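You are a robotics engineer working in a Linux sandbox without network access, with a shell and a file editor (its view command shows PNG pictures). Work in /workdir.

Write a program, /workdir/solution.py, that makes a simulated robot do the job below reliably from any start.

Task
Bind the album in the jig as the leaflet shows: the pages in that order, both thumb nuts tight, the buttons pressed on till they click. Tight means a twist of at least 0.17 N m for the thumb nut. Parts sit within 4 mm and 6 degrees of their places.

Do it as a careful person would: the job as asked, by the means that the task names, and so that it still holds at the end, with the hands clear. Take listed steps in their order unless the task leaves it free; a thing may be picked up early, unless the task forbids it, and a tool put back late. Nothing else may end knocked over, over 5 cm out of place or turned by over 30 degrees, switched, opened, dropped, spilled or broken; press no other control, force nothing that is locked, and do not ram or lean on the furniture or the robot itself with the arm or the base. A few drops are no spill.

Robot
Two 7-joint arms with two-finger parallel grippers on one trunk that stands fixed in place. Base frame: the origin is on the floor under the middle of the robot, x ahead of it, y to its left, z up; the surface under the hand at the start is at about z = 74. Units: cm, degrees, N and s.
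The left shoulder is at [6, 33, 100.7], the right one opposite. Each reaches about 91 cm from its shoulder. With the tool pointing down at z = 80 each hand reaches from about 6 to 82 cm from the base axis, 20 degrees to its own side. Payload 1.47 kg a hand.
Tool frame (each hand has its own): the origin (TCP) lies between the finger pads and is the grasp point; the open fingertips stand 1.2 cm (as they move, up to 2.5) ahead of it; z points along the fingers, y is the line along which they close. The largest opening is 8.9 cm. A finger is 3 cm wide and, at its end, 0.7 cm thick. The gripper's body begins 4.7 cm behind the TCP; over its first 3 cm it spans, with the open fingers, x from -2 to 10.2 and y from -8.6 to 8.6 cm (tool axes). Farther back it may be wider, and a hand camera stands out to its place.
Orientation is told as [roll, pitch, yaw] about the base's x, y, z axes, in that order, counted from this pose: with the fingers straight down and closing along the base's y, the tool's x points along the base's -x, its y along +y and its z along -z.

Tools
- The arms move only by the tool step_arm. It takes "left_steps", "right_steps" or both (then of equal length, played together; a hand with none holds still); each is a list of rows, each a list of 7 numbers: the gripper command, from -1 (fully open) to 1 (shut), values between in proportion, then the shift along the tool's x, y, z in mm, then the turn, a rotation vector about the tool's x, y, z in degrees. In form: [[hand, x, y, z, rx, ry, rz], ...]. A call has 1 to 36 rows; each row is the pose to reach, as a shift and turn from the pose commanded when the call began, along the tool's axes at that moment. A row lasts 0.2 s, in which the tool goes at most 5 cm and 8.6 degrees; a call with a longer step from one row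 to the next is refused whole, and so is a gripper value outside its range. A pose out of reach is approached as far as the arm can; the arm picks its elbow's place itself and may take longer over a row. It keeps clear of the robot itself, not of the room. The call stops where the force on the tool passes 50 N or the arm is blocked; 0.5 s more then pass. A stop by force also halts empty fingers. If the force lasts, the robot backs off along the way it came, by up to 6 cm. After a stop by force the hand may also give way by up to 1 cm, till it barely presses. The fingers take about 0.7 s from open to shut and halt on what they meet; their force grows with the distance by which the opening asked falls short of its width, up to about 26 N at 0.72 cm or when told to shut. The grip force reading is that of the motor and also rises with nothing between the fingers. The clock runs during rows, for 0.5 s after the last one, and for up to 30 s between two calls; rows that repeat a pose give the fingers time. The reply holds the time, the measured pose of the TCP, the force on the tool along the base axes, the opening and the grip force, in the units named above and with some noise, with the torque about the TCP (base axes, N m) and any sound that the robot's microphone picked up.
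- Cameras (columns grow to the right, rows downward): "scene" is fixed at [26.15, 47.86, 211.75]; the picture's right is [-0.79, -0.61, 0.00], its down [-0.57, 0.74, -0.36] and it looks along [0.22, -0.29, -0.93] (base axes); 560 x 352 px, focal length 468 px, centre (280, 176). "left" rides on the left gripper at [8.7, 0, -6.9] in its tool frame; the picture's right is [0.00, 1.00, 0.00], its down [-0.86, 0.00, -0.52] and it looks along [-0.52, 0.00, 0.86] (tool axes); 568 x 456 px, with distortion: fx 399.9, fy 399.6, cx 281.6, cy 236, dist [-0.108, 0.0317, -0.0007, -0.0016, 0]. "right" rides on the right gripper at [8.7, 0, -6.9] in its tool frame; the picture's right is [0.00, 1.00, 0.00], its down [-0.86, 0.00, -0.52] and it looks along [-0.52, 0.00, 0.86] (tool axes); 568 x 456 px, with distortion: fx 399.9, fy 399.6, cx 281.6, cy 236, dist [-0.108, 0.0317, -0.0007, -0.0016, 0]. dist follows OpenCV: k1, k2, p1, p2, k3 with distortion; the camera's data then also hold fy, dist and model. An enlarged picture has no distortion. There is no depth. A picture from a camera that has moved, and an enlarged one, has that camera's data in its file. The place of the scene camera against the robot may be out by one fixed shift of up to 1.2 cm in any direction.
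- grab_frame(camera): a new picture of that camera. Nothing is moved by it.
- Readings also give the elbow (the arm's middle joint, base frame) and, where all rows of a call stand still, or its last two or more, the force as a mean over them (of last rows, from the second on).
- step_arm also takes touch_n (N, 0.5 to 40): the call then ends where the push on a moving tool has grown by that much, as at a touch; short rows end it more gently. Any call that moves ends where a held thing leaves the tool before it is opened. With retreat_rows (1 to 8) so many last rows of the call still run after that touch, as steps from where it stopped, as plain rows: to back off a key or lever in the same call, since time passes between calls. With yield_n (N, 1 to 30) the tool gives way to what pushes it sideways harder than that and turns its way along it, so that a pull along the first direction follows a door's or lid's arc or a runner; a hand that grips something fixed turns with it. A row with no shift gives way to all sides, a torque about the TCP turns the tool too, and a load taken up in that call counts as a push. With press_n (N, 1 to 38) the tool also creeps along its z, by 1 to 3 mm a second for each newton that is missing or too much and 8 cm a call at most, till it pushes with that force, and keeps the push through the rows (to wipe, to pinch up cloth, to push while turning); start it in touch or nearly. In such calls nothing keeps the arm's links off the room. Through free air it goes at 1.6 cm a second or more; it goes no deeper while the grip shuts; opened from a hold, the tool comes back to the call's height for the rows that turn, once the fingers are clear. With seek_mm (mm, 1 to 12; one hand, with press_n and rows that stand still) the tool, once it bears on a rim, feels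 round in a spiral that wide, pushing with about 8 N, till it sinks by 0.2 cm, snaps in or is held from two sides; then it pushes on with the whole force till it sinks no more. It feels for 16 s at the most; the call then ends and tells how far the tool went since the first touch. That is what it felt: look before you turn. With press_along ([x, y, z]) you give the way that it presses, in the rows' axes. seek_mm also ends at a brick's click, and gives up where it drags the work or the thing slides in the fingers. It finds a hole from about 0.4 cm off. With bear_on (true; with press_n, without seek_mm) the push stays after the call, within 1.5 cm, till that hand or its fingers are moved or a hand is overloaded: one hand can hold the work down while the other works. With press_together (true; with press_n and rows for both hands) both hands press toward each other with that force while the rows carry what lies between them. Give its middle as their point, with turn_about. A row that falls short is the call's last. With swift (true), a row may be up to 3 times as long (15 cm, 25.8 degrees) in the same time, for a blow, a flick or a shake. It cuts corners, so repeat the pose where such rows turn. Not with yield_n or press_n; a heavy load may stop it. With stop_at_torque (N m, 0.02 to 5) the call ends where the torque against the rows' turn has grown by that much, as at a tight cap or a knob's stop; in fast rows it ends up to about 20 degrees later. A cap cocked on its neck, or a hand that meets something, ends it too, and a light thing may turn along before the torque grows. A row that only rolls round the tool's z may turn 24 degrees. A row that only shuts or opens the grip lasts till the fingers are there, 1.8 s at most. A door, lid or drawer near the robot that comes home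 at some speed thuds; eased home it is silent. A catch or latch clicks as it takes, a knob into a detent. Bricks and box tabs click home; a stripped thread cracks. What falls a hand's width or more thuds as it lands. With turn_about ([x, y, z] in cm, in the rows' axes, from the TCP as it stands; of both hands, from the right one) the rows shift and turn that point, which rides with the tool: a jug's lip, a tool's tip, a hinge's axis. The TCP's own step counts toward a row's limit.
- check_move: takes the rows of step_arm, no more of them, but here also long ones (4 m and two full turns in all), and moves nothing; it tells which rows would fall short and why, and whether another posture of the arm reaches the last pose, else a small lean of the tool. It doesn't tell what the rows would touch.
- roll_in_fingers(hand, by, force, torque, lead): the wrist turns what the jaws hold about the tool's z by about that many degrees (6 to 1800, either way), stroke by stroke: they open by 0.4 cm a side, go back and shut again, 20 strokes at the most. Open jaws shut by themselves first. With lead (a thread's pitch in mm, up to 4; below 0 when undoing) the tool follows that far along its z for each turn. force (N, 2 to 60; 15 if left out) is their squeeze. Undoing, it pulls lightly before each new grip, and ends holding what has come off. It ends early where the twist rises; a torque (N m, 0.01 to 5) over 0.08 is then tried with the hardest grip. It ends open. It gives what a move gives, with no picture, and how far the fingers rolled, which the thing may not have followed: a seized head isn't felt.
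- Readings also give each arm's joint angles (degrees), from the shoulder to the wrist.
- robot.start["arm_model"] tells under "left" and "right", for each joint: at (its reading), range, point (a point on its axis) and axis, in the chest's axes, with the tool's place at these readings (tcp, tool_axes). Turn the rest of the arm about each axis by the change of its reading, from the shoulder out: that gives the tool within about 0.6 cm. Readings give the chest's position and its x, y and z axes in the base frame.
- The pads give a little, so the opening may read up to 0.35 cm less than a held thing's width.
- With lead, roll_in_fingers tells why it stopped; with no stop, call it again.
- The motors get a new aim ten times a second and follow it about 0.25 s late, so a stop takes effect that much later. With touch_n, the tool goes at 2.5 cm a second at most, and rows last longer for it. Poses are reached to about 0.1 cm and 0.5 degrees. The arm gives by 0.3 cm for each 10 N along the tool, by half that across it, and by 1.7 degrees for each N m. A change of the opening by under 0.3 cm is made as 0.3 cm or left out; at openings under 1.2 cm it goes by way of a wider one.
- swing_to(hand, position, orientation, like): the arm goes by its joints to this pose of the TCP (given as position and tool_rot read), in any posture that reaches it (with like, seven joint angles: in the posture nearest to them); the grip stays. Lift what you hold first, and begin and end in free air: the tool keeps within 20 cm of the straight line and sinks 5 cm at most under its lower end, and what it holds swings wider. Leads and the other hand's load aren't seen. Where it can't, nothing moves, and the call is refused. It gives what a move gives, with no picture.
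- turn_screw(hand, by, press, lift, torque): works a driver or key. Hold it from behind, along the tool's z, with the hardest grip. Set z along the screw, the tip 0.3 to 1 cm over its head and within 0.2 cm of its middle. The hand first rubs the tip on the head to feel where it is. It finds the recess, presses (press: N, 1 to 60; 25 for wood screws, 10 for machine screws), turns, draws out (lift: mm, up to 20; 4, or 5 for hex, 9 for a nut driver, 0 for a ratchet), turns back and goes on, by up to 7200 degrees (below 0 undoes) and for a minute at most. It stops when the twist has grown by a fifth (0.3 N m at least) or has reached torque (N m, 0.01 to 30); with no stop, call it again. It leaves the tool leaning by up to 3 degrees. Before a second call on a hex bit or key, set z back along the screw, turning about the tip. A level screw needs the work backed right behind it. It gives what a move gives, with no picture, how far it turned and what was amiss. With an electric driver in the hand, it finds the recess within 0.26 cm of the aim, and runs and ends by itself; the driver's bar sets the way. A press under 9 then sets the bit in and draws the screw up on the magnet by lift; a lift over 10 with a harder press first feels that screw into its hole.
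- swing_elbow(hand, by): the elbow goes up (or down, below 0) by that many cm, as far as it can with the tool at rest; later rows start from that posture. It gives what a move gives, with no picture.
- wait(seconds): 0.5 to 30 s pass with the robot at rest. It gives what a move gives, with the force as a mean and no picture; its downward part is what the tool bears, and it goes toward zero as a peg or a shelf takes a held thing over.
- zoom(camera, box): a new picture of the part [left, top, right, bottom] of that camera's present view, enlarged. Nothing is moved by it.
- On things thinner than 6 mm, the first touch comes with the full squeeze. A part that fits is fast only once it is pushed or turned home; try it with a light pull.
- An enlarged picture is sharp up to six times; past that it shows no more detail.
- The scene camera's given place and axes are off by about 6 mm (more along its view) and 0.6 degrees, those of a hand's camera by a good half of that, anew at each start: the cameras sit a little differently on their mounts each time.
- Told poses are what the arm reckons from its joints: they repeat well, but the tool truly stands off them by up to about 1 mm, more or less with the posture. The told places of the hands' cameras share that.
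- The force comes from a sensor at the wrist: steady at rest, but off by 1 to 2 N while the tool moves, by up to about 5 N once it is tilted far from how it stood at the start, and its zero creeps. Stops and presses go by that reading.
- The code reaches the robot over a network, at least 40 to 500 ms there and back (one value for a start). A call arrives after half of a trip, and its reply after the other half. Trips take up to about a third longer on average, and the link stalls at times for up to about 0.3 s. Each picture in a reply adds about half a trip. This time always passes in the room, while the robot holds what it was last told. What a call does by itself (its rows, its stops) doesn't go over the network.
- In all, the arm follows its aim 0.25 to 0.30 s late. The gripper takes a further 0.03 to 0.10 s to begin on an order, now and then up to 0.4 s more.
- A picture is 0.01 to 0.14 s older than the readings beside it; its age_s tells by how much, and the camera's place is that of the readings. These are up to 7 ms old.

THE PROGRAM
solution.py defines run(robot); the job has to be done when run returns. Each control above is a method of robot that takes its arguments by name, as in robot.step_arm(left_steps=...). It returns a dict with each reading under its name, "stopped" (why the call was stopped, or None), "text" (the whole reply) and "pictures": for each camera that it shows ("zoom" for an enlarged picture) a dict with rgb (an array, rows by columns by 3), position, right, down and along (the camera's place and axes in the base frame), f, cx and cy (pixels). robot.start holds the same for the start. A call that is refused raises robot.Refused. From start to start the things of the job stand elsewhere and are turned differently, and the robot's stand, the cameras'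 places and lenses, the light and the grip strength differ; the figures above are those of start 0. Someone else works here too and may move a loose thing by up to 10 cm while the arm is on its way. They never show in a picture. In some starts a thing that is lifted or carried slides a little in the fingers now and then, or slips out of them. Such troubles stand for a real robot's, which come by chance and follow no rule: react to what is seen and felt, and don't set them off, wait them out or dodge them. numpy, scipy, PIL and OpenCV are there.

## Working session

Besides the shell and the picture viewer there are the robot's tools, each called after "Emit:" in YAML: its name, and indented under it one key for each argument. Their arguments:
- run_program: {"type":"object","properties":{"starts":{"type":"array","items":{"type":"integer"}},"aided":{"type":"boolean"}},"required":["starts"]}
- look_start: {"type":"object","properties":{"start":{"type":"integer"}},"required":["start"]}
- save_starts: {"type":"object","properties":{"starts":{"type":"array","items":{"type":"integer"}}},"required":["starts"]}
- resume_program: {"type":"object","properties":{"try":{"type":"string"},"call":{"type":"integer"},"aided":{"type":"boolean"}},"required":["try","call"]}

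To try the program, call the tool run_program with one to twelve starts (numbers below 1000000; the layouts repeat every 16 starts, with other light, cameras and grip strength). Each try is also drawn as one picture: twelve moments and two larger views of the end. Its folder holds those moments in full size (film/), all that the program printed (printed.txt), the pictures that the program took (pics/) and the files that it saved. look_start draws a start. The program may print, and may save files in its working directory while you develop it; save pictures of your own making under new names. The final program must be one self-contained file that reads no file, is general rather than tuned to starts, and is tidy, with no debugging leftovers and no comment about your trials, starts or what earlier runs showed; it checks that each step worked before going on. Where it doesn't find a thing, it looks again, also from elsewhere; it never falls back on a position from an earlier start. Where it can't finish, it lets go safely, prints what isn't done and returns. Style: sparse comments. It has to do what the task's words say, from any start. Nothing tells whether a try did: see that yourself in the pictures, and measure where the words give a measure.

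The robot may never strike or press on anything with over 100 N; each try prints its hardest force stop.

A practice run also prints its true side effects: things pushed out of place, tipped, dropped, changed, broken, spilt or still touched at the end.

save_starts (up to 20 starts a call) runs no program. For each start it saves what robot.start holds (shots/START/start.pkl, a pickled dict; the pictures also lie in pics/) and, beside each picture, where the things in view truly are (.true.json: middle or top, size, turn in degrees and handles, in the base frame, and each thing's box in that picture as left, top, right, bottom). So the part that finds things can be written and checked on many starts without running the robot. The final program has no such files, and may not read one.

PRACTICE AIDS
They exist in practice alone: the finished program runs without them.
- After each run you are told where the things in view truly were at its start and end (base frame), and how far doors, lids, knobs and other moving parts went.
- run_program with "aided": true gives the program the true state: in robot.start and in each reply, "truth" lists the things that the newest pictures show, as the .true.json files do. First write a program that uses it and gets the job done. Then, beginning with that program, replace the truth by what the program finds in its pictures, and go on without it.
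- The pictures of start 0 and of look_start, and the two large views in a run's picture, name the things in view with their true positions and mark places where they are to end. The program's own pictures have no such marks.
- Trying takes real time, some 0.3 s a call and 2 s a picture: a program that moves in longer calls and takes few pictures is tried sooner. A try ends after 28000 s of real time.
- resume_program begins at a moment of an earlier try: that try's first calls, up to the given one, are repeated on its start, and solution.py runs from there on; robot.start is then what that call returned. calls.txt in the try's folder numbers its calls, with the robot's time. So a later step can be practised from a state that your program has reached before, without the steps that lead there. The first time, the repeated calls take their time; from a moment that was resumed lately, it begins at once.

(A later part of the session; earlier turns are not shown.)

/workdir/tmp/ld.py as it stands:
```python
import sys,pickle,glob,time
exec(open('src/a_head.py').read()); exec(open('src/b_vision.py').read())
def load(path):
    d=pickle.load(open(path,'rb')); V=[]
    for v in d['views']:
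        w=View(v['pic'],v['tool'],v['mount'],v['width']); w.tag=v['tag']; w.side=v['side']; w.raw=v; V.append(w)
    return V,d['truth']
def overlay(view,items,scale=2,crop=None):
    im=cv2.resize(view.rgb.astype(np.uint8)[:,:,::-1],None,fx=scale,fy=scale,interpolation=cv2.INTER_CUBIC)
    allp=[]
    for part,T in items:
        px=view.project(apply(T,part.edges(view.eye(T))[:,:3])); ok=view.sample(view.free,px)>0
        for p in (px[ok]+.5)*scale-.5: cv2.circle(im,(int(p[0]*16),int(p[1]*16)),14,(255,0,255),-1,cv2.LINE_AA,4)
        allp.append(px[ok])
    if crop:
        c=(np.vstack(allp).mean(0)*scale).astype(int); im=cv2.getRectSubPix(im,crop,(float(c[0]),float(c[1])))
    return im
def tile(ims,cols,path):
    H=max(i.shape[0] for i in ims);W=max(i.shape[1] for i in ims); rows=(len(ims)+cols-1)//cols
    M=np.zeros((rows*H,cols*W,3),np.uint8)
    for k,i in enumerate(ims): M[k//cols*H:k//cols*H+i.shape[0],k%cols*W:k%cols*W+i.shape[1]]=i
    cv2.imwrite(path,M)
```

```bash
cd /workdir; cat src/b_vision.py
```

```text
# The kit. Each part's origin is the middle of its underside; a sheet's spine lies towards its -x.

TRAY, STAND, JIG_PLATE = 0.6, 1.2, 0.8
BLOCK = 0.7
POST_X, POST_Y, POST_TOP, POST_RADIUS, THREAD = -5.9, 3.0, 6.4, 0.25, 1.3
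STUD_X = 4.5
PITCH, TWIST = 1.0, 0.25


def segment(a, b, pitch=0.25):
    a, b = np.array(a, float), np.array(b, float)
    length = np.linalg.norm(b - a)
    n = max(1, int(length / pitch))
    points = a + np.outer((np.arange(n) + 0.5) / n, b - a)
    return np.hstack([points, np.tile((b - a) / length, (n, 1))])


def arc(x, y, z, radius, middle=0.0, sweep=360.0, pitch=0.15):
    n = max(3, int(np.radians(sweep) * radius / pitch))
    a = np.radians(middle + sweep * ((np.arange(n) + 0.5) / n - 0.5))
    c, s = np.cos(a), np.sin(a)
    return np.column_stack([x + radius * c, y + radius * s, np.full(n, z), -s, c, np.zeros(n)])


def box(x0, x1, y0, y1, z0, z1, eye):
    """Edges of the top, and the foot of each side that the eye sees clearly."""
    corners = np.array([[x0, y0], [x1, y0], [x1, y1], [x0, y1]])
    edges = []
    for a, b in zip(corners, np.roll(corners, -1, 0)):
        edges.append(segment([*a, z1], [*b, z1]))
        outward = np.array([b[1] - a[1], a[0] - b[0]]) / np.linalg.norm(b - a)
        if eye is not None and (eye[:2] - a) @ outward > 0.08 * (eye[2] - z1):
            edges.append(segment([*a, z0], [*b, z0]))
    return edges


def drum(x, y, radius, z0, z1, eye, pitch=0.15):
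    """The outline that an upright cylinder adds to its top: two flanks and the near foot."""
    if eye is None or np.hypot(eye[0] - x, eye[1] - y) < radius + 0.05 * eye[2]:
        return []
    facing = np.degrees(np.arctan2(eye[1] - y, eye[0] - x))
    half = np.degrees(np.arccos(radius / np.hypot(eye[0] - x, eye[1] - y)))
    flanks = [(x + radius * np.cos(a), y + radius * np.sin(a)) for a in np.radians([facing - half, facing + half])]
    return [arc(x, y, z0, radius, facing, 2 * half, pitch)] + [segment([*p, z0], [*p, z1], pitch) for p in flanks]


class Part:
    """A kind of part: its edges as seen from an eye (rows of point and direction), its colour and its grip."""
    period, cell = 360.0, 0.2
    levels, most_lean = (STAND, TRAY, 0.0), 18
    width, grip_x, play, sure = 0.0, 0.0, 1.0, 0.8

    def __init__(self, name, hue=None):
        self.name, self.hue = name, hue

    def twins(self, T):
        """The poses in which the part looks the same as in T."""
        return [T @ turn(z=yaw) for yaw in np.arange(0, 360, self.period or 15)]

    def centred(self, view, T):
        return T

    def lowest(self, T):
        return apply(T, self.edges()[:, :3] * [1, 1, 0])[:, 2].min()

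    def grasp(self, lean=np.eye(4)):
        """The tool's pose in the part's frame."""
        return shift(self.grip_x, 0, self.grip_z) @ lean @ shift(z=fingertip(self.width - 0.2)) @ DOWN


class Sheet(Part):
    radius, levels, play, most_lean = 8.5, (TRAY, 0.0), 1.8, 3
    patch = np.array([[x, y, 0.3] for x in np.arange(-4.2, 6.6, 0.5) for y in (-4.2, -3.9, 3.9, 4.2)])
    spine = np.array([[x, y, 0.3] for x in (-6.6, -6.0, -5.2) for y in np.arange(-2.0, 2.1, 0.5)])

    def __init__(self, name, hue, thickness, block=(1.8, 2.1, 3.3), holes=True):
        super().__init__(name, hue)
        self.thickness, self.block, self.holes = thickness, block, holes
        self.height = thickness + BLOCK
        self.width, self.grip_x, self.grip_z = 2 * block[2], min(0.4, block[0]), thickness + 0.12

    def edges(self, eye=None):
        t, (x, dx, dy) = self.thickness, self.block
        edges = box(-7, 7, -4.7, 4.7, 0, t, eye) + box(x - dx, x + dx, -dy, dy, t, t + BLOCK, eye)
        edges.append(segment([-4.7, -4.7, t], [-4.7, 4.7, t], 0.15))
        if self.holes and eye is not None:
            edges += [arc(POST_X, y, t, 0.325) for y in (-POST_Y, POST_Y)]
        return np.vstack(edges)

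    def looks_right(self, view, T):
        hue, saturation, value = view.colour(apply(T, self.patch))
        spine = view.colour(apply(T, self.spine))
        nearest = min(SHEETS, key=lambda sheet: abs(wrap(sheet.hue - hue)))
        return nearest is self and saturation > 0.3 and not spine[1] * spine[2] > 0.65 * saturation * value


class Spacer(Part):
    radius, height, thickness, period = 4.8, 0.7, 0.7, 180.0
    width, grip_z, most_lean = 1.8, 0.12, 9
    patch = np.array([[x, y, 0.7] for x in np.arange(-2.2, 2.3, 0.4) for y in (-0.5, 0, 0.5)])

    def edges(self, eye=None):
        holes = [arc(x, 0, 0.7, 0.33, pitch=0.1) for x in (-POST_Y, POST_Y)]
        return np.vstack(box(-4.7, 4.7, -0.9, 0.9, 0, 0.7, eye) + holes)

    def looks_right(self, view, T):
        _, saturation, value = view.colour(apply(T, self.patch))
        holes = [view.colour(apply(T, arc(x, 0, 0.7, 0.12)[:, :3]))[2] for x in (-POST_Y, POST_Y)]
        return saturation < 0.45 and np.fmin(*holes) < 0.8 * value


class Bore(Part):
    """The hole in the top of a nut."""
    radius, period = 0.275, 0.0

    def edges(self, eye=None):
        return arc(0, 0, Nut.height, self.radius, pitch=0.04)


class Nut(Part):
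    radius, height, period, cell = 1.212, 1.3, 0.0, 0.1
    width, grip_z, levels, sure = 2.45, 0.45, (TRAY, 0.0), 0.65

    def edges(self, eye=None):
        top = [arc(0, 0, 1.3, self.radius), arc(0, 0, 1.3, Bore.radius, pitch=0.08)]
        return np.vstack(top + drum(0, 0, self.radius, 0.4, 1.3, eye))

    def centred(self, view, T):
        return (candidates(view, Bore('bore'), [T], 0.75, 0.05, 1) or [T])[0]

    def looks_right(self, view, T):
        hue, saturation, value = view.colour(apply(T, arc(0, 0, 1.3, 0.6)[:, :3]))
        hole = view.colour(apply(T, arc(0, 0, 1.3, 0.1, pitch=0.08)[:, :3]))
        bored = hole[2] < 0.8 * value or hole[1] < 0.85 * saturation
        return abs(wrap(hue - self.hue)) < 28 and max(saturation, value - 0.2) > 0.55 and bored


class Button(Part):
    radius, height, period, cell = 0.965, 0.9, 0.0, 0.1
    width, grip_z, sure = 1.95, 0.25, 0.65

    def edges(self, eye=None):
        if eye is None:
            return arc(0, 0, 0.6, self.radius, pitch=0.1)
        facing = np.degrees(np.arctan2(eye[1], eye[0]))
        top = [arc(0, 0, 0.85, self.radius, facing + 180, 180, 0.1), arc(0, 0, 0.88, 0.62, pitch=0.25)]
        near = drum(0, 0, self.radius, 0, 0.85, eye, 0.1) or [arc(0, 0, 0.85, self.radius, facing, 180, 0.1)]
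        return np.vstack(top + near)

    def looks_right(self, view, T):
        hue, saturation, value = view.colour(apply(T, arc(0, 0, 0.85, 0.5)[:, :3]))
        middle = view.colour(apply(T, arc(0, 0, 0.9, 0.1)[:, :3]))[2]
        spread, least = (11, 0.6) if self.hue == 22 else (28, 0.15)
        return abs(wrap(hue - self.hue)) < spread and saturation > least and middle > 0.8 * value


class Jig(Part):
    radius, height, period, levels, sure = 11.5, 1.5, 180.0, (0.0,), 0.55

    def edges(self, eye=None):
        edges = box(-9.2, 9.2, -6.9, 6.9, 0, 0.7, eye)
        for sx in (-1, 1):
            for sy in (-1, 1):
                for xs, ys in (((7.29, 7.9), (2.9, 5.62)), ((5.1, 7.1), (5.0, 5.62))):
                    edges += box(*sorted(sx * x for x in xs), *sorted(sy * y for y in ys), 0.8, 1.47, None)
        return np.vstack(edges)

    def looks_right(self, view, T):
        corners = [[x * sx, y * sy, 1.45] for x, y in ((5.8, 5.35), (6.6, 5.35), (7.65, 4.6), (7.65, 3.6))
                   for sx in (-1, 1) for sy in (-1, 1)]
        hue, saturation, _ = view.colour(apply(T, corners))
        return abs(wrap(hue - self.hue)) < 25 and saturation > 0.35


class Posts(Part):
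    """The stretch of the posts that stands out of the stack, in the back cover's frame."""

    def __init__(self, foot, sides=(-1, 1)):
        super().__init__('posts', 42)
        self.foot, self.sides = min(foot, POST_TOP - 0.2), sides

    def edges(self, eye):
        edges = []
        for y in np.array(self.sides) * POST_Y:
            facing = np.degrees(np.arctan2(eye[1] - y, eye[0] - POST_X))
            edges += drum(POST_X, y, POST_RADIUS, max(self.foot, POST_TOP - 3.5), POST_TOP - 0.1, eye, 0.1)[1:]
            edges.append(arc(POST_X, y, POST_TOP - 0.1, POST_RADIUS, facing + 180, 180, 0.04))
            edges.append(arc(POST_X, y, POST_TOP, 0.155, pitch=0.04))
        return np.vstack(edges)


BACK = Sheet('brown back cover', 22, 0.4, holes=False)
FRONT = Sheet('purple front cover', 285, 0.4, block=(-0.8, 1.9, 3.0))
PAGES = [Sheet(colour + ' page', hue, 0.25) for colour, hue in (('yellow', 48), ('teal', 178), ('red', 357), ('blue', 212))]
SHEETS = [BACK] + PAGES + [FRONT]
SPACER, NUT, JIG = Spacer('spacer strip'), Nut('thumb nut', 42), Jig('jig', 42)
BUTTONS = [Button(colour + ' button', hue) for colour, hue in (('orange', 22), ('green', 112), ('pink', 342))]


# Seeing

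def vivid(change):
    """A colour change with its hue part doubled, so that shadows count for less."""
    return 2 * change - change.mean(-1, keepdims=True)


def edge_field(rgb):
    """Edge directions as doubled angles; the length is near 1 on a clean edge and 0 on a plain face."""
    image = np.log(cv2.GaussianBlur(rgb, (0, 0), 0.8) + 30)
    gx, gy = (vivid(cv2.Sobel(image, cv2.CV_32F, dx, 1 - dx, scale=1 / 8)) for dx in (1, 0))
    xx, yy, xy = ((a * b).sum(2) for a, b in ((gx, gx), (gy, gy), (gx, gy)))
    return (xx - yy + 2j * xy) / (xx + yy + 0.04 ** 2)


class View:
    """A hand camera's picture with the camera's pose and a mask of what the fingers leave free."""

    def __init__(self, picture, tool, mount, opening):
        self.rgb = picture['rgb'].astype(np.float32)
        self.tool, self.camera = tool, tool @ mount
        self.focal = np.array([picture['f'], picture.get('fy', picture['f'])])
        self.middle = np.array([picture['cx'], picture['cy']])
        self.dist = picture.get('dist', np.zeros(5))
        self.matches, self.blurred = {}, {0: self.rgb}
        self.free = np.ones(self.rgb.shape[:2], np.uint8)
        self.free[[0, 1, -2, -1]] = self.free[:, [0, 1, -2, -1]] = 0
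        tip, y = fingertip(opening), opening / 2
        finger = [[x, y + dy, tip + dz] for x in (-1.8, 1.8) for dy, dz in ((-0.15, 0.1), (1.0, 0.1), (-0.15, -4), (2.2, -4))]
        for side in (-1, 1):
            self.hide(apply(tool, np.array(finger) * [1, side, 1]))

    def hide(self, points, margin=0):
        outline = cv2.convexHull(self.project(points).astype(np.int32))
        cv2.fillConvexPoly(self.free, outline, 0)
        if margin:
            cv2.polylines(self.free, [outline], True, 0, 2 * margin)

    def project(self, points):
        q = (points - self.camera[:3, 3]) @ self.camera[:3, :3]
        x, y = (np.clip(q[..., k] / np.maximum(q[..., 2], 0.1), -1.5, 1.5) for k in (0, 1))
        k1, k2, p1, p2, k3 = self.dist
        r = x * x + y * y
        a = 1 + r * (k1 + r * (k2 + r * k3))
        u, v = x * a + 2 * p1 * x * y + p2 * (r + 2 * x * x), y * a + p1 * (r + 2 * y * y) + 2 * p2 * x * y
        return np.stack([u, v], -1) * self.focal + self.middle

    def sample(self, image, pixels):
        maps = pixels.reshape(len(pixels), -1, 2).astype(np.float32)
        return cv2.remap(image, maps, None, cv2.INTER_LINEAR).reshape(pixels.shape[:-1] + image.shape[2:])

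    def colour(self, points):
        """Hue, saturation and value of the median colour at these points; nan where none is in sight."""
        pixels = self.project(points)
        seen = self.sample(self.free, pixels) > 0
        if not seen.any():
            return np.full(3, np.nan)
        median = np.median(self.sample(self.rgb, pixels)[seen], 0) / 255
        return cv2.cvtColor(np.float32([[median]]), cv2.COLOR_RGB2HSV)[0, 0]

    def square_on(self, plane, steps):
        """The picture on a square grid in this plane (rows along y), and where it is valid."""
        pixels = self.project(apply(plane, np.stack([*np.meshgrid(steps, steps), np.zeros((len(steps),) * 2)], -1)))
        scale = (steps[1] - steps[0]) * self.focal[0] / (self.camera[2, 3] - plane[2, 3])
        blur = round(0.3 * scale, 1) if scale > 1.5 else 0
        if blur not in self.blurred:
            self.blurred[blur] = cv2.GaussianBlur(self.rgb, (0, 0), blur)
        return self.sample(self.blurred[blur], pixels), cv2.erode(self.sample(self.free, pixels), np.ones((5, 5), np.uint8))

    def project_edges(self, edges, T):
        points = apply(T, edges[:, :3])
        pixels = self.project(points)
        along = self.project(points + 0.01 * edges[:, 3:] @ T[:3, :3].T) - pixels
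        along /= np.linalg.norm(along, axis=1, keepdims=True) + 1e-9
        return pixels, along, along[:, ::-1] * [1, -1]

    def slopes(self, pixels, across, along, steps):
        """Relative colour change across each edge, at these distances from it."""
        grid = (pixels[:, None, None] + across[:, None, None] * steps[:, None, None]
                + along[:, None, None] * np.array([-1.2, 0, 1.2])[:, None])
        a, b = (self.sample(self.rgb, grid + s * across[:, None, None]).mean(2) for s in (-0.8, 0.8))
        free = self.sample(self.free, grid).min(2)
        return free * np.linalg.norm(vivid((a - b) / ((a + b).mean(1, keepdims=True) / 2 + 30)), axis=2)

    def eye(self, T):
        return apply(inv(T), self.camera[:3, 3])

    def in_sight(self, part, T):
        """Which of the part's edges nothing known hides."""
        return self.sample(self.free, self.project(apply(T, part.edges(self.eye(T))[:, :3]))) > 0

    def support(self, part, T, expected=0.55):
        """The share of the part's edges that the picture bears out. At least the expected share is counted."""
        seen = self.in_sight(part, T)
        if not seen.any():
            return 0.0
        pixels, along, across = self.project_edges(part.edges(self.eye(T))[seen], T)
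        steps = np.array([-0.5, 0.5])
        a, b = (self.slopes(pixels, p, q, steps).max(1) ** 2 for p, q in ((across, along), (along, across)))
        return float(np.mean((a - b) / (a + b + 0.06 ** 2)) * min(1, seen.mean() / expected))


def candidates(view, part, planes, radius, cell, count):
    """The poses in these planes, round their origins, at which the part's top edges match the picture best."""
    def template(yaw):
        spin, image = np.exp(1j * np.radians(yaw)), np.zeros((len(levels), n, n), np.complex64)
        p, t = np.rint((edges[:, 0] + 1j * edges[:, 1]) * spin / cell), (edges[:, 3] + 1j * edges[:, 4]) * spin
        np.add.at(image, (np.searchsorted(levels, edges[:, 2]), p.imag.astype(int), p.real.astype(int)), -t * t)
        return fft.fft2(image).conj()

    n = fft.next_fast_len(int(2 * (radius + part.radius) / cell) + 2)
    steps = (np.arange(n) - n // 2) * cell
    edges, yaws = part.edges(), np.arange(0, max(part.period, 1), 3.0)
    levels = np.unique(edges[:, 2])
    templates = list(map(template, yaws)) if len(planes) > 1 else map(template, yaws)
    found = []
    for plane in planes:
        images = [view.square_on(plane @ shift(z=level), steps) for level in levels]
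        spectra = fft.fft2(np.complex64([edge_field(image) * valid for image, valid in images]))
        scores = np.array([fft.ifft2((spectra * pattern).sum(0)).real.copy() for pattern in templates])
        best = scores.max(0) / len(edges) * (np.hypot(*np.meshgrid(steps, steps)) <= radius)
        peaks = np.argwhere((best == ndimage.maximum_filter(best, int(1.2 / cell) | 1)) & (best > 0.12))
        for i, j in sorted(map(tuple, peaks), key=lambda at: -best[at])[:count]:
            found.append((best[i, j], plane @ flat(steps[j], steps[i], 0, yaws[scores[:, i, j].argmax()])))
    return [T for _, T in sorted(found, key=lambda pair: -pair[0])]


def fit(view, part, T, freedom, reach=0.3):
    """Pulls the part's edges onto the picture's. freedom is the spread allowed about T, in the part's axes."""
    prior, freedom = T, np.maximum(freedom, 1e-4)
    tiny = np.diag([0.01, 0.01, 0.01, 0.1, 0.1, 0.1])
    scale = view.focal[0] / np.linalg.norm(view.eye(T))
    steps = np.arange(-12, 12.1, 0.5)
    for widths in (np.linspace(np.clip(0.6 * reach * scale, 1.5, 5), 1.5, 8), [1.5, 1.3, 1.1, 1.0, 1.0], [0.9] * 6):
        edges = part.edges(view.eye(T))
        pixels, along, across = view.project_edges(edges, T)
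        J = np.column_stack([((view.project(apply(T @ pose(d), edges[:, :3])) - pixels) * across).sum(1) / d.sum() for d in tiny])
        slope = view.slopes(pixels, across, along, steps) * (view.sample(view.free, pixels) > 0)[:, None]
        before, here, after = slope[:, :-2], slope[:, 1:-1], slope[:, 2:]
        peak = (here > before) & (here >= after) & (before * after > 0)
        places = steps[1:-1] + 0.25 * peak * (after - before) / (2 * here - before - after + 1e-9 + ~peak)
        strength = peak * here ** 2 / (here + 0.15)
        d, so_far = np.zeros(6), offset(np.eye(4), inv(prior) @ T)
        for width in widths:
            pull = strength * np.exp(-0.5 * ((places - (J @ d)[:, None]) / width) ** 2)
            share = pull / (pull.sum(1, keepdims=True) + 0.03)
            d = np.linalg.solve((J.T * share.sum(1)) @ J + np.diag(freedom ** -2.0),
                                J.T @ (share * places).sum(1) - so_far / freedom ** 2)
        T = T @ pose(d)
    return T


def best_fit(view, part, T, freedom, starts, least=0.3):
    """The support and pose of the best fit from several starts about T. Slipping out of sight is no gain."""
    expected = max(least, 0.9 * view.in_sight(part, T).mean())
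    fits = [fit(view, part, fit(view, part, T @ start, freedom, 0.2), freedom, 0.1) for start in starts]
    return max(((view.support(part, P, expected), P) for P in fits), key=lambda pair: pair[0])


def settle(view, part, T):
    """The support and pose of a fit that leaves height and lean free."""
    for reach in (0.6, 0.4, 0.2):
        T = fit(view, part, T, [0.5, 0.5, 0.6, 6, 6, 3] if part.period else [0.3, 0.3, 0.4, 1, 1, 0], reach)
    return view.support(part, T, 0.4), T


def sight(view, part, T, table):
    """Refines a rough pose of a part that lies about. Gives how well the picture bears it out, and the pose."""
    def at_height(P, z):
        ray = apply(P, [0, 0, part.height]) - view.camera[:3, 3]
        return shift(*(ray * (z - P[2, 3]) / ray[2])) @ P

    propped = T[2, 3] - table > 1.4 or (part.period and tilt_of(T) > 2)
    options = [settle(view, part, part.centred(view, T))] if propped else []
    spin = 3.0 if part.period else 0.0
    top = shift(z=part.height)
    T = rough = part.centred(view, flat(*apply(T, [0, 0, part.height]), yaw_of(T)) @ inv(top))
    for reach in (0.5, 0.3):
        T = fit(view, part, T, [0.5, 0.5, 0.6, 0, 0, spin], reach)
    level = table + min(part.levels, key=lambda z: abs(table + z - T[2, 3]))
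    lying = fit(view, part, at_height(T, level), [0.3, 0.3, 0, 0, 0, spin])
    support = view.support(part, lying)
    options.append((support + 0.03, lying))
    if part.period:
        if support < 0.84 and max(support, view.support(part, T)) > 0.3:
            options.append(settle(view, part, T))
    elif part is NUT or support < 0.77:
        for a in np.radians(range(0, 360, 60)):
            start = at_height(rough @ top @ turn(22 * np.cos(a), 22 * np.sin(a)) @ inv(top), table + 0.45)
            leaning = fit(view, part, start, [0.3, 0.3, 0.2, 8, 8, 0], 0.15)
            if -0.2 < leaning[2, 3] - table < 1.8 and tilt_of(leaning) < 40:
                options.append((view.support(part, leaning), leaning))
    return max(options, key=lambda option: option[0])


def detect(view, part, radius, table):
    """The poses round the picture's middle at which it shows such a part, each with its support."""
    key = type(part), part.height, part.width, radius
    if key not in view.matches:
        plane = shift(*aimed_at(view.camera, table), table + np.mean(part.levels))
        rough = candidates(view, part, [plane], radius, part.cell, 9)
        view.matches[key] = [sight(view, part, T, table) for T in rough]
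    return [(support, T) for support, T in view.matches[key] if support > part.sure and part.looks_right(view, T)]


def hunt(view, part, middle, table):
    """Like detect, for a fallen part: it may lie at any height and lean."""
    planes = [shift(*middle, table + z) for z in np.arange(0, 6.6, 0.6)]
    if part.period:
        leans = [turn(tilt * np.cos(a), tilt * np.sin(a)) for tilt in (12, 24, 36) for a in np.radians(range(0, 360, 720 // tilt))]
        planes += [shift(*middle, table + z) @ lean for lean in leans for z in np.arange(-1, 7.1, 1.0)]
    rough = candidates(view, part, planes, 8, 1.5 * part.cell, 4)
    likely = (T for T in rough if -0.8 < part.lowest(T) - table < 6 and part.looks_right(view, T))
    found = [settle(view, part, T) for T in islice(likely, 25)]
    return [(support, T) for support, T in found if support > part.sure - 0.1 and part.looks_right(view, T)]


def distinct(found):
    """The poses, best first, without repeats."""
    poses = []
    for _, T in sorted(found, key=lambda pair: -pair[0]):
        if all(gap(T, P) > 1.7 for P in poses):
            poses.append(T)
    return poses
```

```bash
cd /workdir; cat src/c_arm.py; cat src/z_dev.py; cat tmp/stress.py; cat tmp/t24.py
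```

```text
# Arms

LAG = 0.17


class Slipped(Exception):
    """The held part has left the fingers."""


class Blocked(Exception):
    """The hand did not get where it was sent."""


class Arm:
    def __init__(self, robot, side):
        self.robot, self.side = robot, side
        self.read(robot.start)
        self.aim = self.pose
        self.span = self.width
        self.opening = self.span
        self.held, self.hold = 0.0, None
        picture = robot.start['pictures'][side]
        camera = shift(*picture['position'])
        axes = np.array([picture['right'], picture['down'], picture['along']]).T
        camera[:3, :3] = Rotation.from_matrix(axes).as_matrix()
        self.mount = inv(self.pose) @ camera
        model = robot.start['arm_model'][side]
        points, tcp = np.array(model['point']), np.array(model['tcp'])
        axis = np.array(model['tool_axes'])[2]
        self.shoulder = np.array(robot.start['chest position']) + points[0] @ np.array(robot.start['chest axes'])
        self.length = np.linalg.norm(points[3] - points[0]) + np.linalg.norm(points[4] - points[3])
        self.wrist = abs((tcp - points[4]) @ axis), np.linalg.norm(np.cross(tcp - points[4], axis))
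        self.sense = np.sign(np.dot(model['axis'][6], -axis))

    def read(self, reply):
        rotation = np.eye(4)
        rotation[:3, :3] = Rotation.from_euler('xyz', reply[self.side + '_tool_rot'], degrees=True).as_matrix()
        self.pose = shift(*reply[self.side + '_position']) @ rotation @ DOWN
        self.width = reply[self.side + '_width']
        self.force = np.array(reply[self.side + '_ft_force'])
        self.joints = reply[self.side + '_joint angles']
        self.reply = reply
        return reply

    def slack(self, T):
        """How much of the arm's length is left over at this pose."""
        v = T[:3, 3] - self.wrist[0] * T[:3, 2] - self.shoulder
        along = v @ T[:3, 2]
        return self.length - np.hypot(along, np.linalg.norm(v - along * T[:3, 2]) - self.wrist[1])

    def bearing(self, T):
        return np.degrees(np.arctan2(T[1, 3] - self.shoulder[1], T[0, 3] - self.shoulder[0]))

    def winding(self, T):
        """About the angle of the last joint at this pose."""
        return wrap(yaw_of(T @ DOWN) - self.bearing(T) - 180)

    def within_reach(self, T, slack=0.6):
        towards = turn(z=self.bearing(T))[:3, 0]
        for _ in range(200):
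            if self.slack(T) >= slack:
                break
            T = shift(*(-0.2 * towards)) @ T
        return T

    def line(self, A, B, step, spin=None):
        a, b = A @ DOWN, B @ DOWN
        spin = wrap(yaw_of(b) - yaw_of(a)) if spin is None else spin
        d = B[:3, 3] - A[:3, 3]
        lean = lean_of(b) - lean_of(a)
        n = int(np.ceil(max(np.linalg.norm(d) / step, (abs(spin) + np.linalg.norm(lean)) / 8.0, 1) - 1e-6))
        return [shift(*(A[:3, 3] + d * k)) @ turn(*(lean_of(a) + lean * k)) @ turn(z=yaw_of(a) + spin * k) @ DOWN
                for k in np.arange(1, n + 1) / n]

    def spin_to(self, A, B):
        """The turn from A to B that keeps the last joint off its ends."""
        joint = self.sense * self.joints[6]
        now = joint + wrap(self.winding(A) - joint)
        short = wrap(self.winding(B) - now)
        if abs(now + short) < 190 and abs(short) < 45:
            return wrap(yaw_of(B @ DOWN) - yaw_of(A @ DOWN))
        return self.winding(B) - now + self.bearing(B) - self.bearing(A)

    def can(self, T, rise=4.0):
        return self.slack(T) > 0.6 and self.slack(shift(z=rise) @ T) > 0.3 and abs(self.winding(T)) < 173

    def play(self, poses, **options):
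        """Goes through the poses. True if nothing stopped the hand."""
        grip = float(np.clip(1 - 2 * self.opening / self.span, -1, 1))
        while poses:
            rows, poses = [], self.line(self.aim, poses[0], 4.4) + poses[1:]
            for T in poses[:36]:
                row = offset(np.eye(4), inv(self.aim) @ T)
                if rows and np.linalg.norm(row[3:]) > 165:
                    break
                rows.append([grip, *(10 * row[:3]), *row[3:]])
            reply = self.read(self.robot.step_arm(**{self.side + '_steps': np.array(rows).tolist()}, **options))
            self.track([self.aim] + poses[:len(rows)], 'press_n' in options)
            poses = poses[len(rows):]
            if self.width < self.held - 0.4:
                self.held = 0.0
                raise Slipped
            if reply['stopped']:
                return False
        return True

    def track(self, way, pressed):
        """Follows the commanded pose. The arm misses it mostly along its last step, so that part counts least."""
        points = np.array([T[:3, 3] for T in way])
        row = len(way) - 1
        if self.reply['stopped']:
            row = max(1, np.linalg.norm(points - self.pose[:3, 3], axis=1).argmin())
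        step = points[row] - points[row - 1]
        along = step / (np.linalg.norm(step) + 1e-9)
        miss = offset(way[row], self.pose)
        lengthwise = np.r_[along * (miss[:3] @ along), 0, 0, 0]
        if pressed or np.abs((miss - lengthwise)[:3]).max() > 0.3 or np.abs(miss[3:]).max() > 1.5:
            self.aim = self.pose
        elif self.reply['stopped']:
            self.aim = nudged(way[row], lengthwise)
        # A large miss right after a move is lag, and a small one at rest is friction: neither is corrected.
        elif (np.linalg.norm(step) > 0.1) == (np.linalg.norm(miss[:3]) < LAG):
            self.aim = nudged(way[row], 0.5 * miss - 0.3 * lengthwise)
        else:
            self.aim = way[row]

    def catch_up(self):
        if np.linalg.norm(self.aim[:3, 3] - self.pose[:3, 3]) > LAG:
            self.play([self.aim])

    def arrive(self, poses):
        self.play(poses)
        self.catch_up()
        if np.any(np.abs(offset(poses[-1], self.pose)) > [0.6, 0.6, 0.6, 3, 3, 3]):
            raise Blocked('the %s arm was held up' % self.side)

    def sink(self, T, end, wary, touch=3.0):
        """Goes down over T to the height end above it or to a touch, slowly at the wary heights.
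        Gives the height reached."""
        height, poses = self.aim[2, 3] - T[2, 3], []
        while height > end or not poses:
            height = max(end, height - (0.15 if any(-0.3 < height - z < 0.6 for z in wary) else 0.45))
            poses.append(shift(z=height) @ T)
        self.play(self.line(self.aim, poses[0], 0.5) + poses[1:], touch_n=touch)
        return self.pose[2, 3] - T[2, 3]

    def hover(self, T, height):
        """Comes to this height over T from straight above."""
        top = shift(z=height + 0.8) @ T
        self.arrive(self.line(self.aim, top, 1.2) + self.line(top, shift(z=height) @ T, 0.27))

    def rise(self, height):
        top = self.within_reach(shift(z=height) @ self.aim, 0.2)
        self.play(self.line(self.aim, top, 1.0 if self.held else 2.2))

    def set_opening(self, opening):
        self.opening, self.held = min(opening, self.span), 0.0
        self.play([self.aim])

    def travel(self, T, floor):
        """Up, across and down to T. floor(pose) is the least height of the TCP on the way."""
        way = [self.aim] + self.line(self.aim, T, 3.5, self.spin_to(self.aim, T))
        floors = ndimage.grey_dilation([floor(P) for P in way], structure=-2.5 * np.abs(np.arange(-3, 4)))
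        way = [self.within_reach(shift(z=max(0, z - P[2, 3])) @ P, 0.3) for P, z in zip(way, floors)]
        self.arrive([P for A, B in zip([self.aim] + way, way + [T]) for P in self.line(A, B, 4.4)])

    def swing(self, T):
        """Goes by the joints, if it can, into the posture with the elbow upright: left alone it drifts outwards."""
        like = [-np.sign(self.shoulder[1]) * self.bearing(T), 0, 0, 110, 0, 70, self.sense * self.winding(T)]
        angles = Rotation.from_matrix((T @ DOWN)[:3, :3]).as_euler('xyz', degrees=True)
        with suppress(self.robot.Refused):
            if abs(self.reply[self.side + '_elbow'][1] - self.shoulder[1]) > 7:
                self.read(self.robot.swing_elbow(hand=self.side, by=15))
        with suppress(self.robot.Refused):
            self.read(self.robot.swing_to(hand=self.side, position=T[:3, 3].tolist(), orientation=angles.tolist(),
                                          like=[float(angle) for angle in like]))
        self.aim = self.pose

    def roll(self, by):
        """Screws down what is between the fingers. Gives why it stopped, if it did."""
        self.held = 0.0
        reply = self.read(self.robot.roll_in_fingers(hand=self.side, by=by, torque=TWIST, lead=PITCH))
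        self.aim, self.opening = self.pose, self.width
        return reply['stopped']

    def look(self):
        self.catch_up()
        picture = self.robot.grab_frame(camera=self.side)['pictures'][self.side]
        return View(picture, self.pose, self.mount, self.width)


import pickle, time, traceback, sys
_run = run
_views, _fits, _log = [], [], []


class _Robot:
    def __init__(s, robot):
        s._r = robot; s.start = robot.start; s.Refused = robot.Refused; s.n = s.t = 0; s.truth = robot.start.get('truth')
    def __getattr__(s, name):
        f = getattr(s._r, name)
        def call(**kw):
            r = f(**kw); s.n += 1; s.t = r.get('time_s', s.t)
            s.truth = r.get('truth', s.truth)
            side = 'left' if 'left_steps' in kw or kw.get('hand') == 'left' else 'right'
            if 'left_position' in r:
                opts = {k: v for k, v in kw.items() if 'steps' not in k}
                _log.append('%d t=%.0f %s %s %s n=%d %s %s w=%.2f F=%s M=%s J=%s stop=%s' % (s.n, r['time_s'], name, side[0], opts, len(kw.get(side + '_steps', [])), r[side + '_position'], r[side + '_tool_rot'], r[side + '_width'], r[side + '_ft_force'], r[side + '_torque'], [round(j) for j in r[side + '_joint angles']], r['stopped']))
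                extra = {k: v for k, v in r.items() if not k.startswith(('left', 'right', 'chest')) and k not in ('text', 'time_s', 'stopped', 'pictures', 'truth')}
                if extra: _log.append('     ' + str(extra))
                if name != 'step_arm' or 'press_n' in kw or 'short' in r['text']: _log.append('     TEXT ' + ' | '.join(l for l in r['text'].split('\n') if not l.startswith(('left', 'right', 'chest'))))
            else:
                _log.append('%d %s %s view=%d' % (s.n, name, kw, len(_views)))
            return r
        return call


_look = Arm.look
def _look2(self):
    got = {}
    self.catch_up()
    grab = self.robot.grab_frame
    class R:
        def grab_frame(s, **kw):
            r = grab(**kw); got['pic'] = r['pictures'][self.side]; return r
        def __getattr__(s, name): return getattr(robot, name)
    robot, self.robot = self.robot, R()
    try: v = _look(self)
    finally: self.robot = robot
    v.index = len(_views)
    pic = dict(got['pic']); pic['rgb'] = np.array(pic['rgb'], np.uint8)
    f = sys._getframe(1)
    _views.append(dict(pic=pic, tool=v.tool, mount=self.mount, width=self.width, side=self.side, tag=f.f_code.co_name + '<' + f.f_back.f_code.co_name, truth=robot.truth, call=robot.n, fits={}))
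    return v
Arm.look = _look2

def _fmt(v):
    if isinstance(v, Part): return v.name.split()[0]
    if isinstance(v, Arm): return v.side[0]
    if isinstance(v, View): return 'v%d' % v.index
    if isinstance(v, np.ndarray) and v.shape == (4, 4):
        W = v @ DOWN if v[2, 2] < -0.5 else v
        return '<%.2f %.2f %.2f y%.1f t%.1f>' % (*W[:3, 3], yaw_of(W), tilt_of(W))
    if isinstance(v, np.ndarray): return str(np.round(v, 2).tolist())
    if isinstance(v, (list, tuple)): return '(' + ','.join(map(_fmt, v[:6])) + ')'
    if isinstance(v, (float, np.floating)): return '%.2f' % v
    return str(v)


def _keep(view, part, T, q):
    if hasattr(view, 'index'):
        _views[view.index]['fits'][part.name] = dict(T=T, q=q, foot=getattr(part, 'foot', None), sides=getattr(part, 'sides', None))


def _trace(owner, name, enter=None, leave=None):
    f = getattr(owner, name)
    def g(self, *a, **k):
        if enter: _log.append('## > %s %s' % (name, _fmt(enter(self, *a))))
        try:
            r = f(self, *a, **k)
        except (Amiss, Blocked, Slipped, Stuck) as e:
            if not hasattr(e, 'told'):
                e.told = True; tb = traceback.extract_tb(e.__traceback__)[-1]
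                _log.append('## !! %s %s in %s:%d (%s) hold=%s' % (type(e).__name__, e, tb.name, tb.lineno, name, _fmt(self.arm.hold) if getattr(self, 'arm', None) else ''))
                _events.append('%s:%s@%d' % (_state[0], tb.name, _state[1].n))
            raise
        if leave: _log.append('## < %s %s' % (name, _fmt(leave(self, r, *a))))
        return r
    setattr(owner, name, g)


_events, _state = [], ['', None]
_best_fit = best_fit
def best_fit(view, part, T, *a):
    q, P = _best_fit(view, part, T, *a); _keep(view, part, P, q)
    _log.append('##   fit %s %s q=%.2f d=%s' % (_fmt(view), _fmt(part), q, _fmt(offset(np.eye(4), inv(T) @ P))))
    return q, P


def _recognised(b, r, view, part, T):
    if r is not None: _keep(view, part, r, 0)
    return [view, part, r, view.support(part, r) if r is not None else sight(view, part, T, b.table)]


def _installing(b, part, seats):
    _state[0] = '%d%s' % (len(b.fitted), _fmt(part))
    _log.append('## STATE ' + repr(dict(step=len(b.fitted), table=float(b.table), anchor=b.anchor.tolist(), album=b.album.tolist(), side=b.arm.side,
        mounts=[a.mount.tolist() for a in b.arms], places={p.name: [T.tolist() for T in v] for p, v in b.places.items()}, fitted=[T.tolist() for _, T in b.fitted])))
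    return [len(b.fitted), part]


_trace(Binder, 'install', _installing)
_trace(Binder, 'survey', None, lambda b, r: ' '.join('%s:%d' % (_fmt(p), len(v)) for p, v in b.places.items()))
_trace(Binder, 'feel_table', None, lambda b, r, arm: b.table)
_trace(Binder, 'calibrate', lambda b, arm: _state.append(arm.mount) or arm, lambda b, r, arm: offset(_state[-1], arm.mount))
_trace(Binder, 'find_jig', None, lambda b, r: b.anchor)
_trace(Binder, 'search', None, lambda b, r, part, near: [part, near, r])
_trace(Binder, 'recognise', None, _recognised)
_trace(Binder, 'take', None, lambda b, r: [b.arm, r, b.arm.width, offset(np.eye(4), b.part.grasp() @ b.arm.hold)])
_trace(Binder, 'put_down', lambda b: b.part, lambda b, r: b.spot)
_trace(Binder, 'find_album', None, lambda b, r, *a: offset(b.anchor, b.album))
_trace(Binder, 'look_at_load', None, lambda b, r: offset(np.eye(4), b.part.grasp() @ b.arm.hold))
_trace(Binder, 'check', None, lambda b, r, seat: offset(b.album @ seat, b.spot))
for _n in ('fit_part', 'prepare', 'clear_off'): _trace(Binder, _n)
_trace(Arm, 'sink', None, lambda a, r, T, end, *x: [r, 'to', end, offset(T, a.pose)[[0, 1, 3, 4, 5]], a.force])
_trace(Arm, 'roll', None, lambda a, r, by: [r, a.pose])

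_print = print
def print(*a):
    _log.append('## ' + ' '.join(map(str, a)))


def run(robot):
    t0 = time.time()
    r = _state[1] = _Robot(robot)
    try:
        _run(r)
    except Exception:
        _log.append('## ' + traceback.format_exc()); _print(traceback.format_exc()[-400:])
    finally:
        pickle.dump(dict(views=_views, truth=robot.start.get('truth')), open('data.pkl', 'wb'))
        open('log.txt', 'w').write('\n'.join(_log) + '\n')
        _print('calls', r.n, 'real %.0f s' % (time.time() - t0), '|', 'sim %s' % r.t, ' '.join(_events), *[l for l in _log if l.startswith('## Stopped')])


_drop = dict(armed=None, left=0, rng=None, mode=0)
_carry0, _hover0, _install0, _run0 = Binder.carry, Arm.hover, Binder.install, run


def _carry1(b, T):
    if _drop['left'] and not _drop['armed']:
        _drop['left'] -= 1
        _drop['armed'] = 'carry' if _drop['rng'].random() < 0.8 else 'wait'
    return _carry0(b, T)


def _hover1(a, T, h):
    if _drop['armed'] == 'wait': _drop['armed'] = 'hover'
    return _hover0(a, T, h)


def _retighten(b):
    for seats in [s for p, s in leaflet() if p is NUT]:
        arm = b.arm
        ok = seats_in_reach(arm, b.anchor, NUT, seats)
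        if not ok: continue
        tool = b.album @ min(ok, key=lambda s: abs(arm.winding(b.anchor @ s @ DOWN))) @ NUT.grasp()
        arm.opening = 3.6
        b.move(arm, shift(z=4) @ tool)
        h = arm.sink(tool, 0.0, [0.0])
        r = arm.roll(90)
        _log.append('## RETIGHTEN h=%.2f %s' % (h, ' | '.join(l for l in arm.reply['text'].split('\n') if not l.startswith(('left', 'right', 'chest')))))
        arm.set_opening(3.6); arm.rise(6)


def _install1(b, part, seats):
    step, rng = len(b.fitted), _drop['rng']
    p = STRESS(step, _drop['mode'])
    _drop['left'] = int(p) + (rng.random() < p % 1); _drop['armed'] = None
    _install0(b, part, seats)
    if step == 12 and RETIGHTEN: _retighten(b)


Binder.carry, Arm.hover, Binder.install = _carry1, _hover1, _install1


class _Dropper:
    def __init__(s, r): s._r = r
    def __getattr__(s, n): return getattr(s._r, n)
    def step_arm(s, **kw):
        key = [k for k in kw if 'steps' in k][0]; rows = kw[key]
        if _drop['armed'] in ('carry', 'hover') and len(rows) >= 4:
            _log.append('## DROP in ' + _drop['armed']); _drop['armed'] = None
            k = int(_drop['rng'].integers(1, len(rows))); grip = rows[0][0]
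            rows = [list(r) for r in rows[:k + 3]]
            for r in rows[k:]: r[0] = max(-1, grip - 0.4)
            s._r.step_arm(**{key: rows})
            r = dict(s._r.step_arm(**{key: [[grip, 0, 0, 0, 0, 0, 0]]})); r['stopped'] = 'dropped'
            return r
        return s._r.step_arm(**kw)


def run(robot):
    seed = int(abs(np.array(robot.start['pictures']['left']['rgb'], float)).sum()) % 100003
    _drop['rng'] = np.random.default_rng(seed); _drop['mode'] = seed % 2
    _log.append('## MODE %d' % _drop['mode'])
    _run0(_Dropper(robot))


RETIGHTEN = True
def STRESS(step, mode):
    if mode == 0: return 0.8 if step in (0, 2, 4, 6, 8, 10) else 0.35 if step < 11 else 0.5
    return 0.3 if step in (8, 10) else 0.0 if step < 11 else 1.0


def run(robot):
    def show(tag, r):
        _print(tag, r['right_position'], r['right_tool_rot'], r['right_width'], r['right_ft_force'], r['right_torque'], r.get('heard'), r['stopped'])
    def look():
        p = robot.grab_frame(camera='right'); _print([(t['name'][:6], t['centre'], t['tilt']) for t in p['truth'] if t['name'][:4] in ('purp', 'oran') and 'nap' not in t['name'][7:10]])
    g, o = 1 - 2 * 1.05 / 8.88, 1 - 2 * 2.95 / 8.88
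    show('held', robot.step_arm(right_steps=[[g, 0, 0, 0, 0, 0, 0]] * 10, press_n=8))
    show('open', robot.step_arm(right_steps=[[o, 0, 0, 0, 0, 0, 0]]))
    show('up', robot.step_arm(right_steps=[[o, 0, 0, -8, 0, 0, 0], [o, 0, 0, -16, 0, 0, 0]])); look()
    show('shut', robot.step_arm(right_steps=[[1, 0, 0, -16 * 0, 0, 0, 0]]))
    show('touch', robot.step_arm(right_steps=[[1, 0, 0, 1.5 * k, 0, 0, 0] for k in range(1, 14)], touch_n=3))
    for f in (8, 12, 15, 18, 22, 26, 30):
        r = robot.step_arm(right_steps=[[1, 0, 0, 0, 0, 0, 0]] * 10, press_n=f, bear_on=True, press_along=[-0.21, 0.135, 0.97]); show(f, r)
        if r.get('heard'): break
    show('up', robot.step_arm(right_steps=[[1, 0, 0, -20, 0, 0, 0], [1, 0, 0, -40, 0, 0, 0]])); look()
```

```bash
cd /workdir; ls runs | tail -30; cat tmp/pl.py; cat tmp/lg.py; cat tmp/zt.py; grep -n "install (13" runs/022_start53/log.txt; ls runs/022_start53
```

```text
019_start34
019_start37
019_start39
019_start40
019_start41
019_start42
019_start45
019_start46
021_start0
021_start10
021_start13
021_start2
021_start45
021_start5
022_start48
022_start49
022_start50
022_start51
022_start52
022_start53
022_start54
022_start56
022_start57
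022_start58
022_start60
022_start61
023_start53
024_start53
025_start53
tmp
import sys,re
L=open(f'runs/{sys.argv[1]}/log.txt').read().split('\n')
a,b=int(sys.argv[2]),int(sys.argv[3]); n=0; pat=sys.argv[4] if len(sys.argv)>4 else '.'
for l in L:
    m=re.match(r'(\d+) ',l)
    if m: n=int(m.group(1))
    if a<=n<=b and l.startswith('##') and re.search(pat,l):
        l=re.sub(r'\s+',' ',l[3:]).replace('[ ','[').replace(' ]',']'); l=re.sub(r'(?<![0-9])0\.(?=[0-9])','.',l)
        print(n,l[:40].split('{')[0] if l.startswith('STATE') else l[:150])
import sys,re
# lg.py run from to
L=open(f'runs/{sys.argv[1]}/log.txt').read().split('\n')
a,b=int(sys.argv[2]),int(sys.argv[3]); n=0
for l in L:
    m=re.match(r'(\d+) ',l)
    if m: n=int(m.group(1))
    if a<=n<=b and not l.startswith("     {'stopped in"):
        l=l.replace('the force on the tool changed by as much as was asked','TOUCH').replace("; the commanded pose now lies on the row's line, as far along as the tool got",'').replace('step_arm ','').replace(' stop=None','').replace(', ',',').replace('stopped in ','')
        print(l[:int(sys.argv[4]) if len(sys.argv)>4 else 220])
# zt.py cols size run:idx:kind ... raw crop round the true place of the nearest such part
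exec(open('tmp/ld.py').read())
ims=[]; C={}; W=int(sys.argv[2])
for a in sys.argv[3:]:
    run,i,kind=a.split(':')
    if run not in C: C={run:pickle.load(open(f'runs/{run}/data.pkl','rb'))['views']}
    d=C[run][int(i)]; v=View(d['pic'],d['tool'],d['mount'],d['width'])
    c=[t for t in d['truth'] if t['name'].startswith(kind)]; c=[t for t in c if t['tilt']] or c
    if not c: print(a,'none'); continue
    t=min(c,key=lambda t:np.hypot(*(np.array(t['centre'][:2])-v.tool[:2,3])))
    print(a[9:],d['tag'][:4],t['centre'],t['tilt'],t['size'],end='; ')
    c=v.project(np.array(t['centre'],float)); s=260/W
    im=overlay(v,[],s); im=cv2.getRectSubPix(im,(260,260),tuple(map(float,c*s))); cv2.putText(im,a[9:],(2,12),0,.45,(0,255,255)); ims.append(im)
tile(ims,int(sys.argv[1]),'tmp/a.png')
915:## > install (13,orange)
calls.txt
data.pkl
film
film.png
log.txt
pics
printed.txt
solution.py
```

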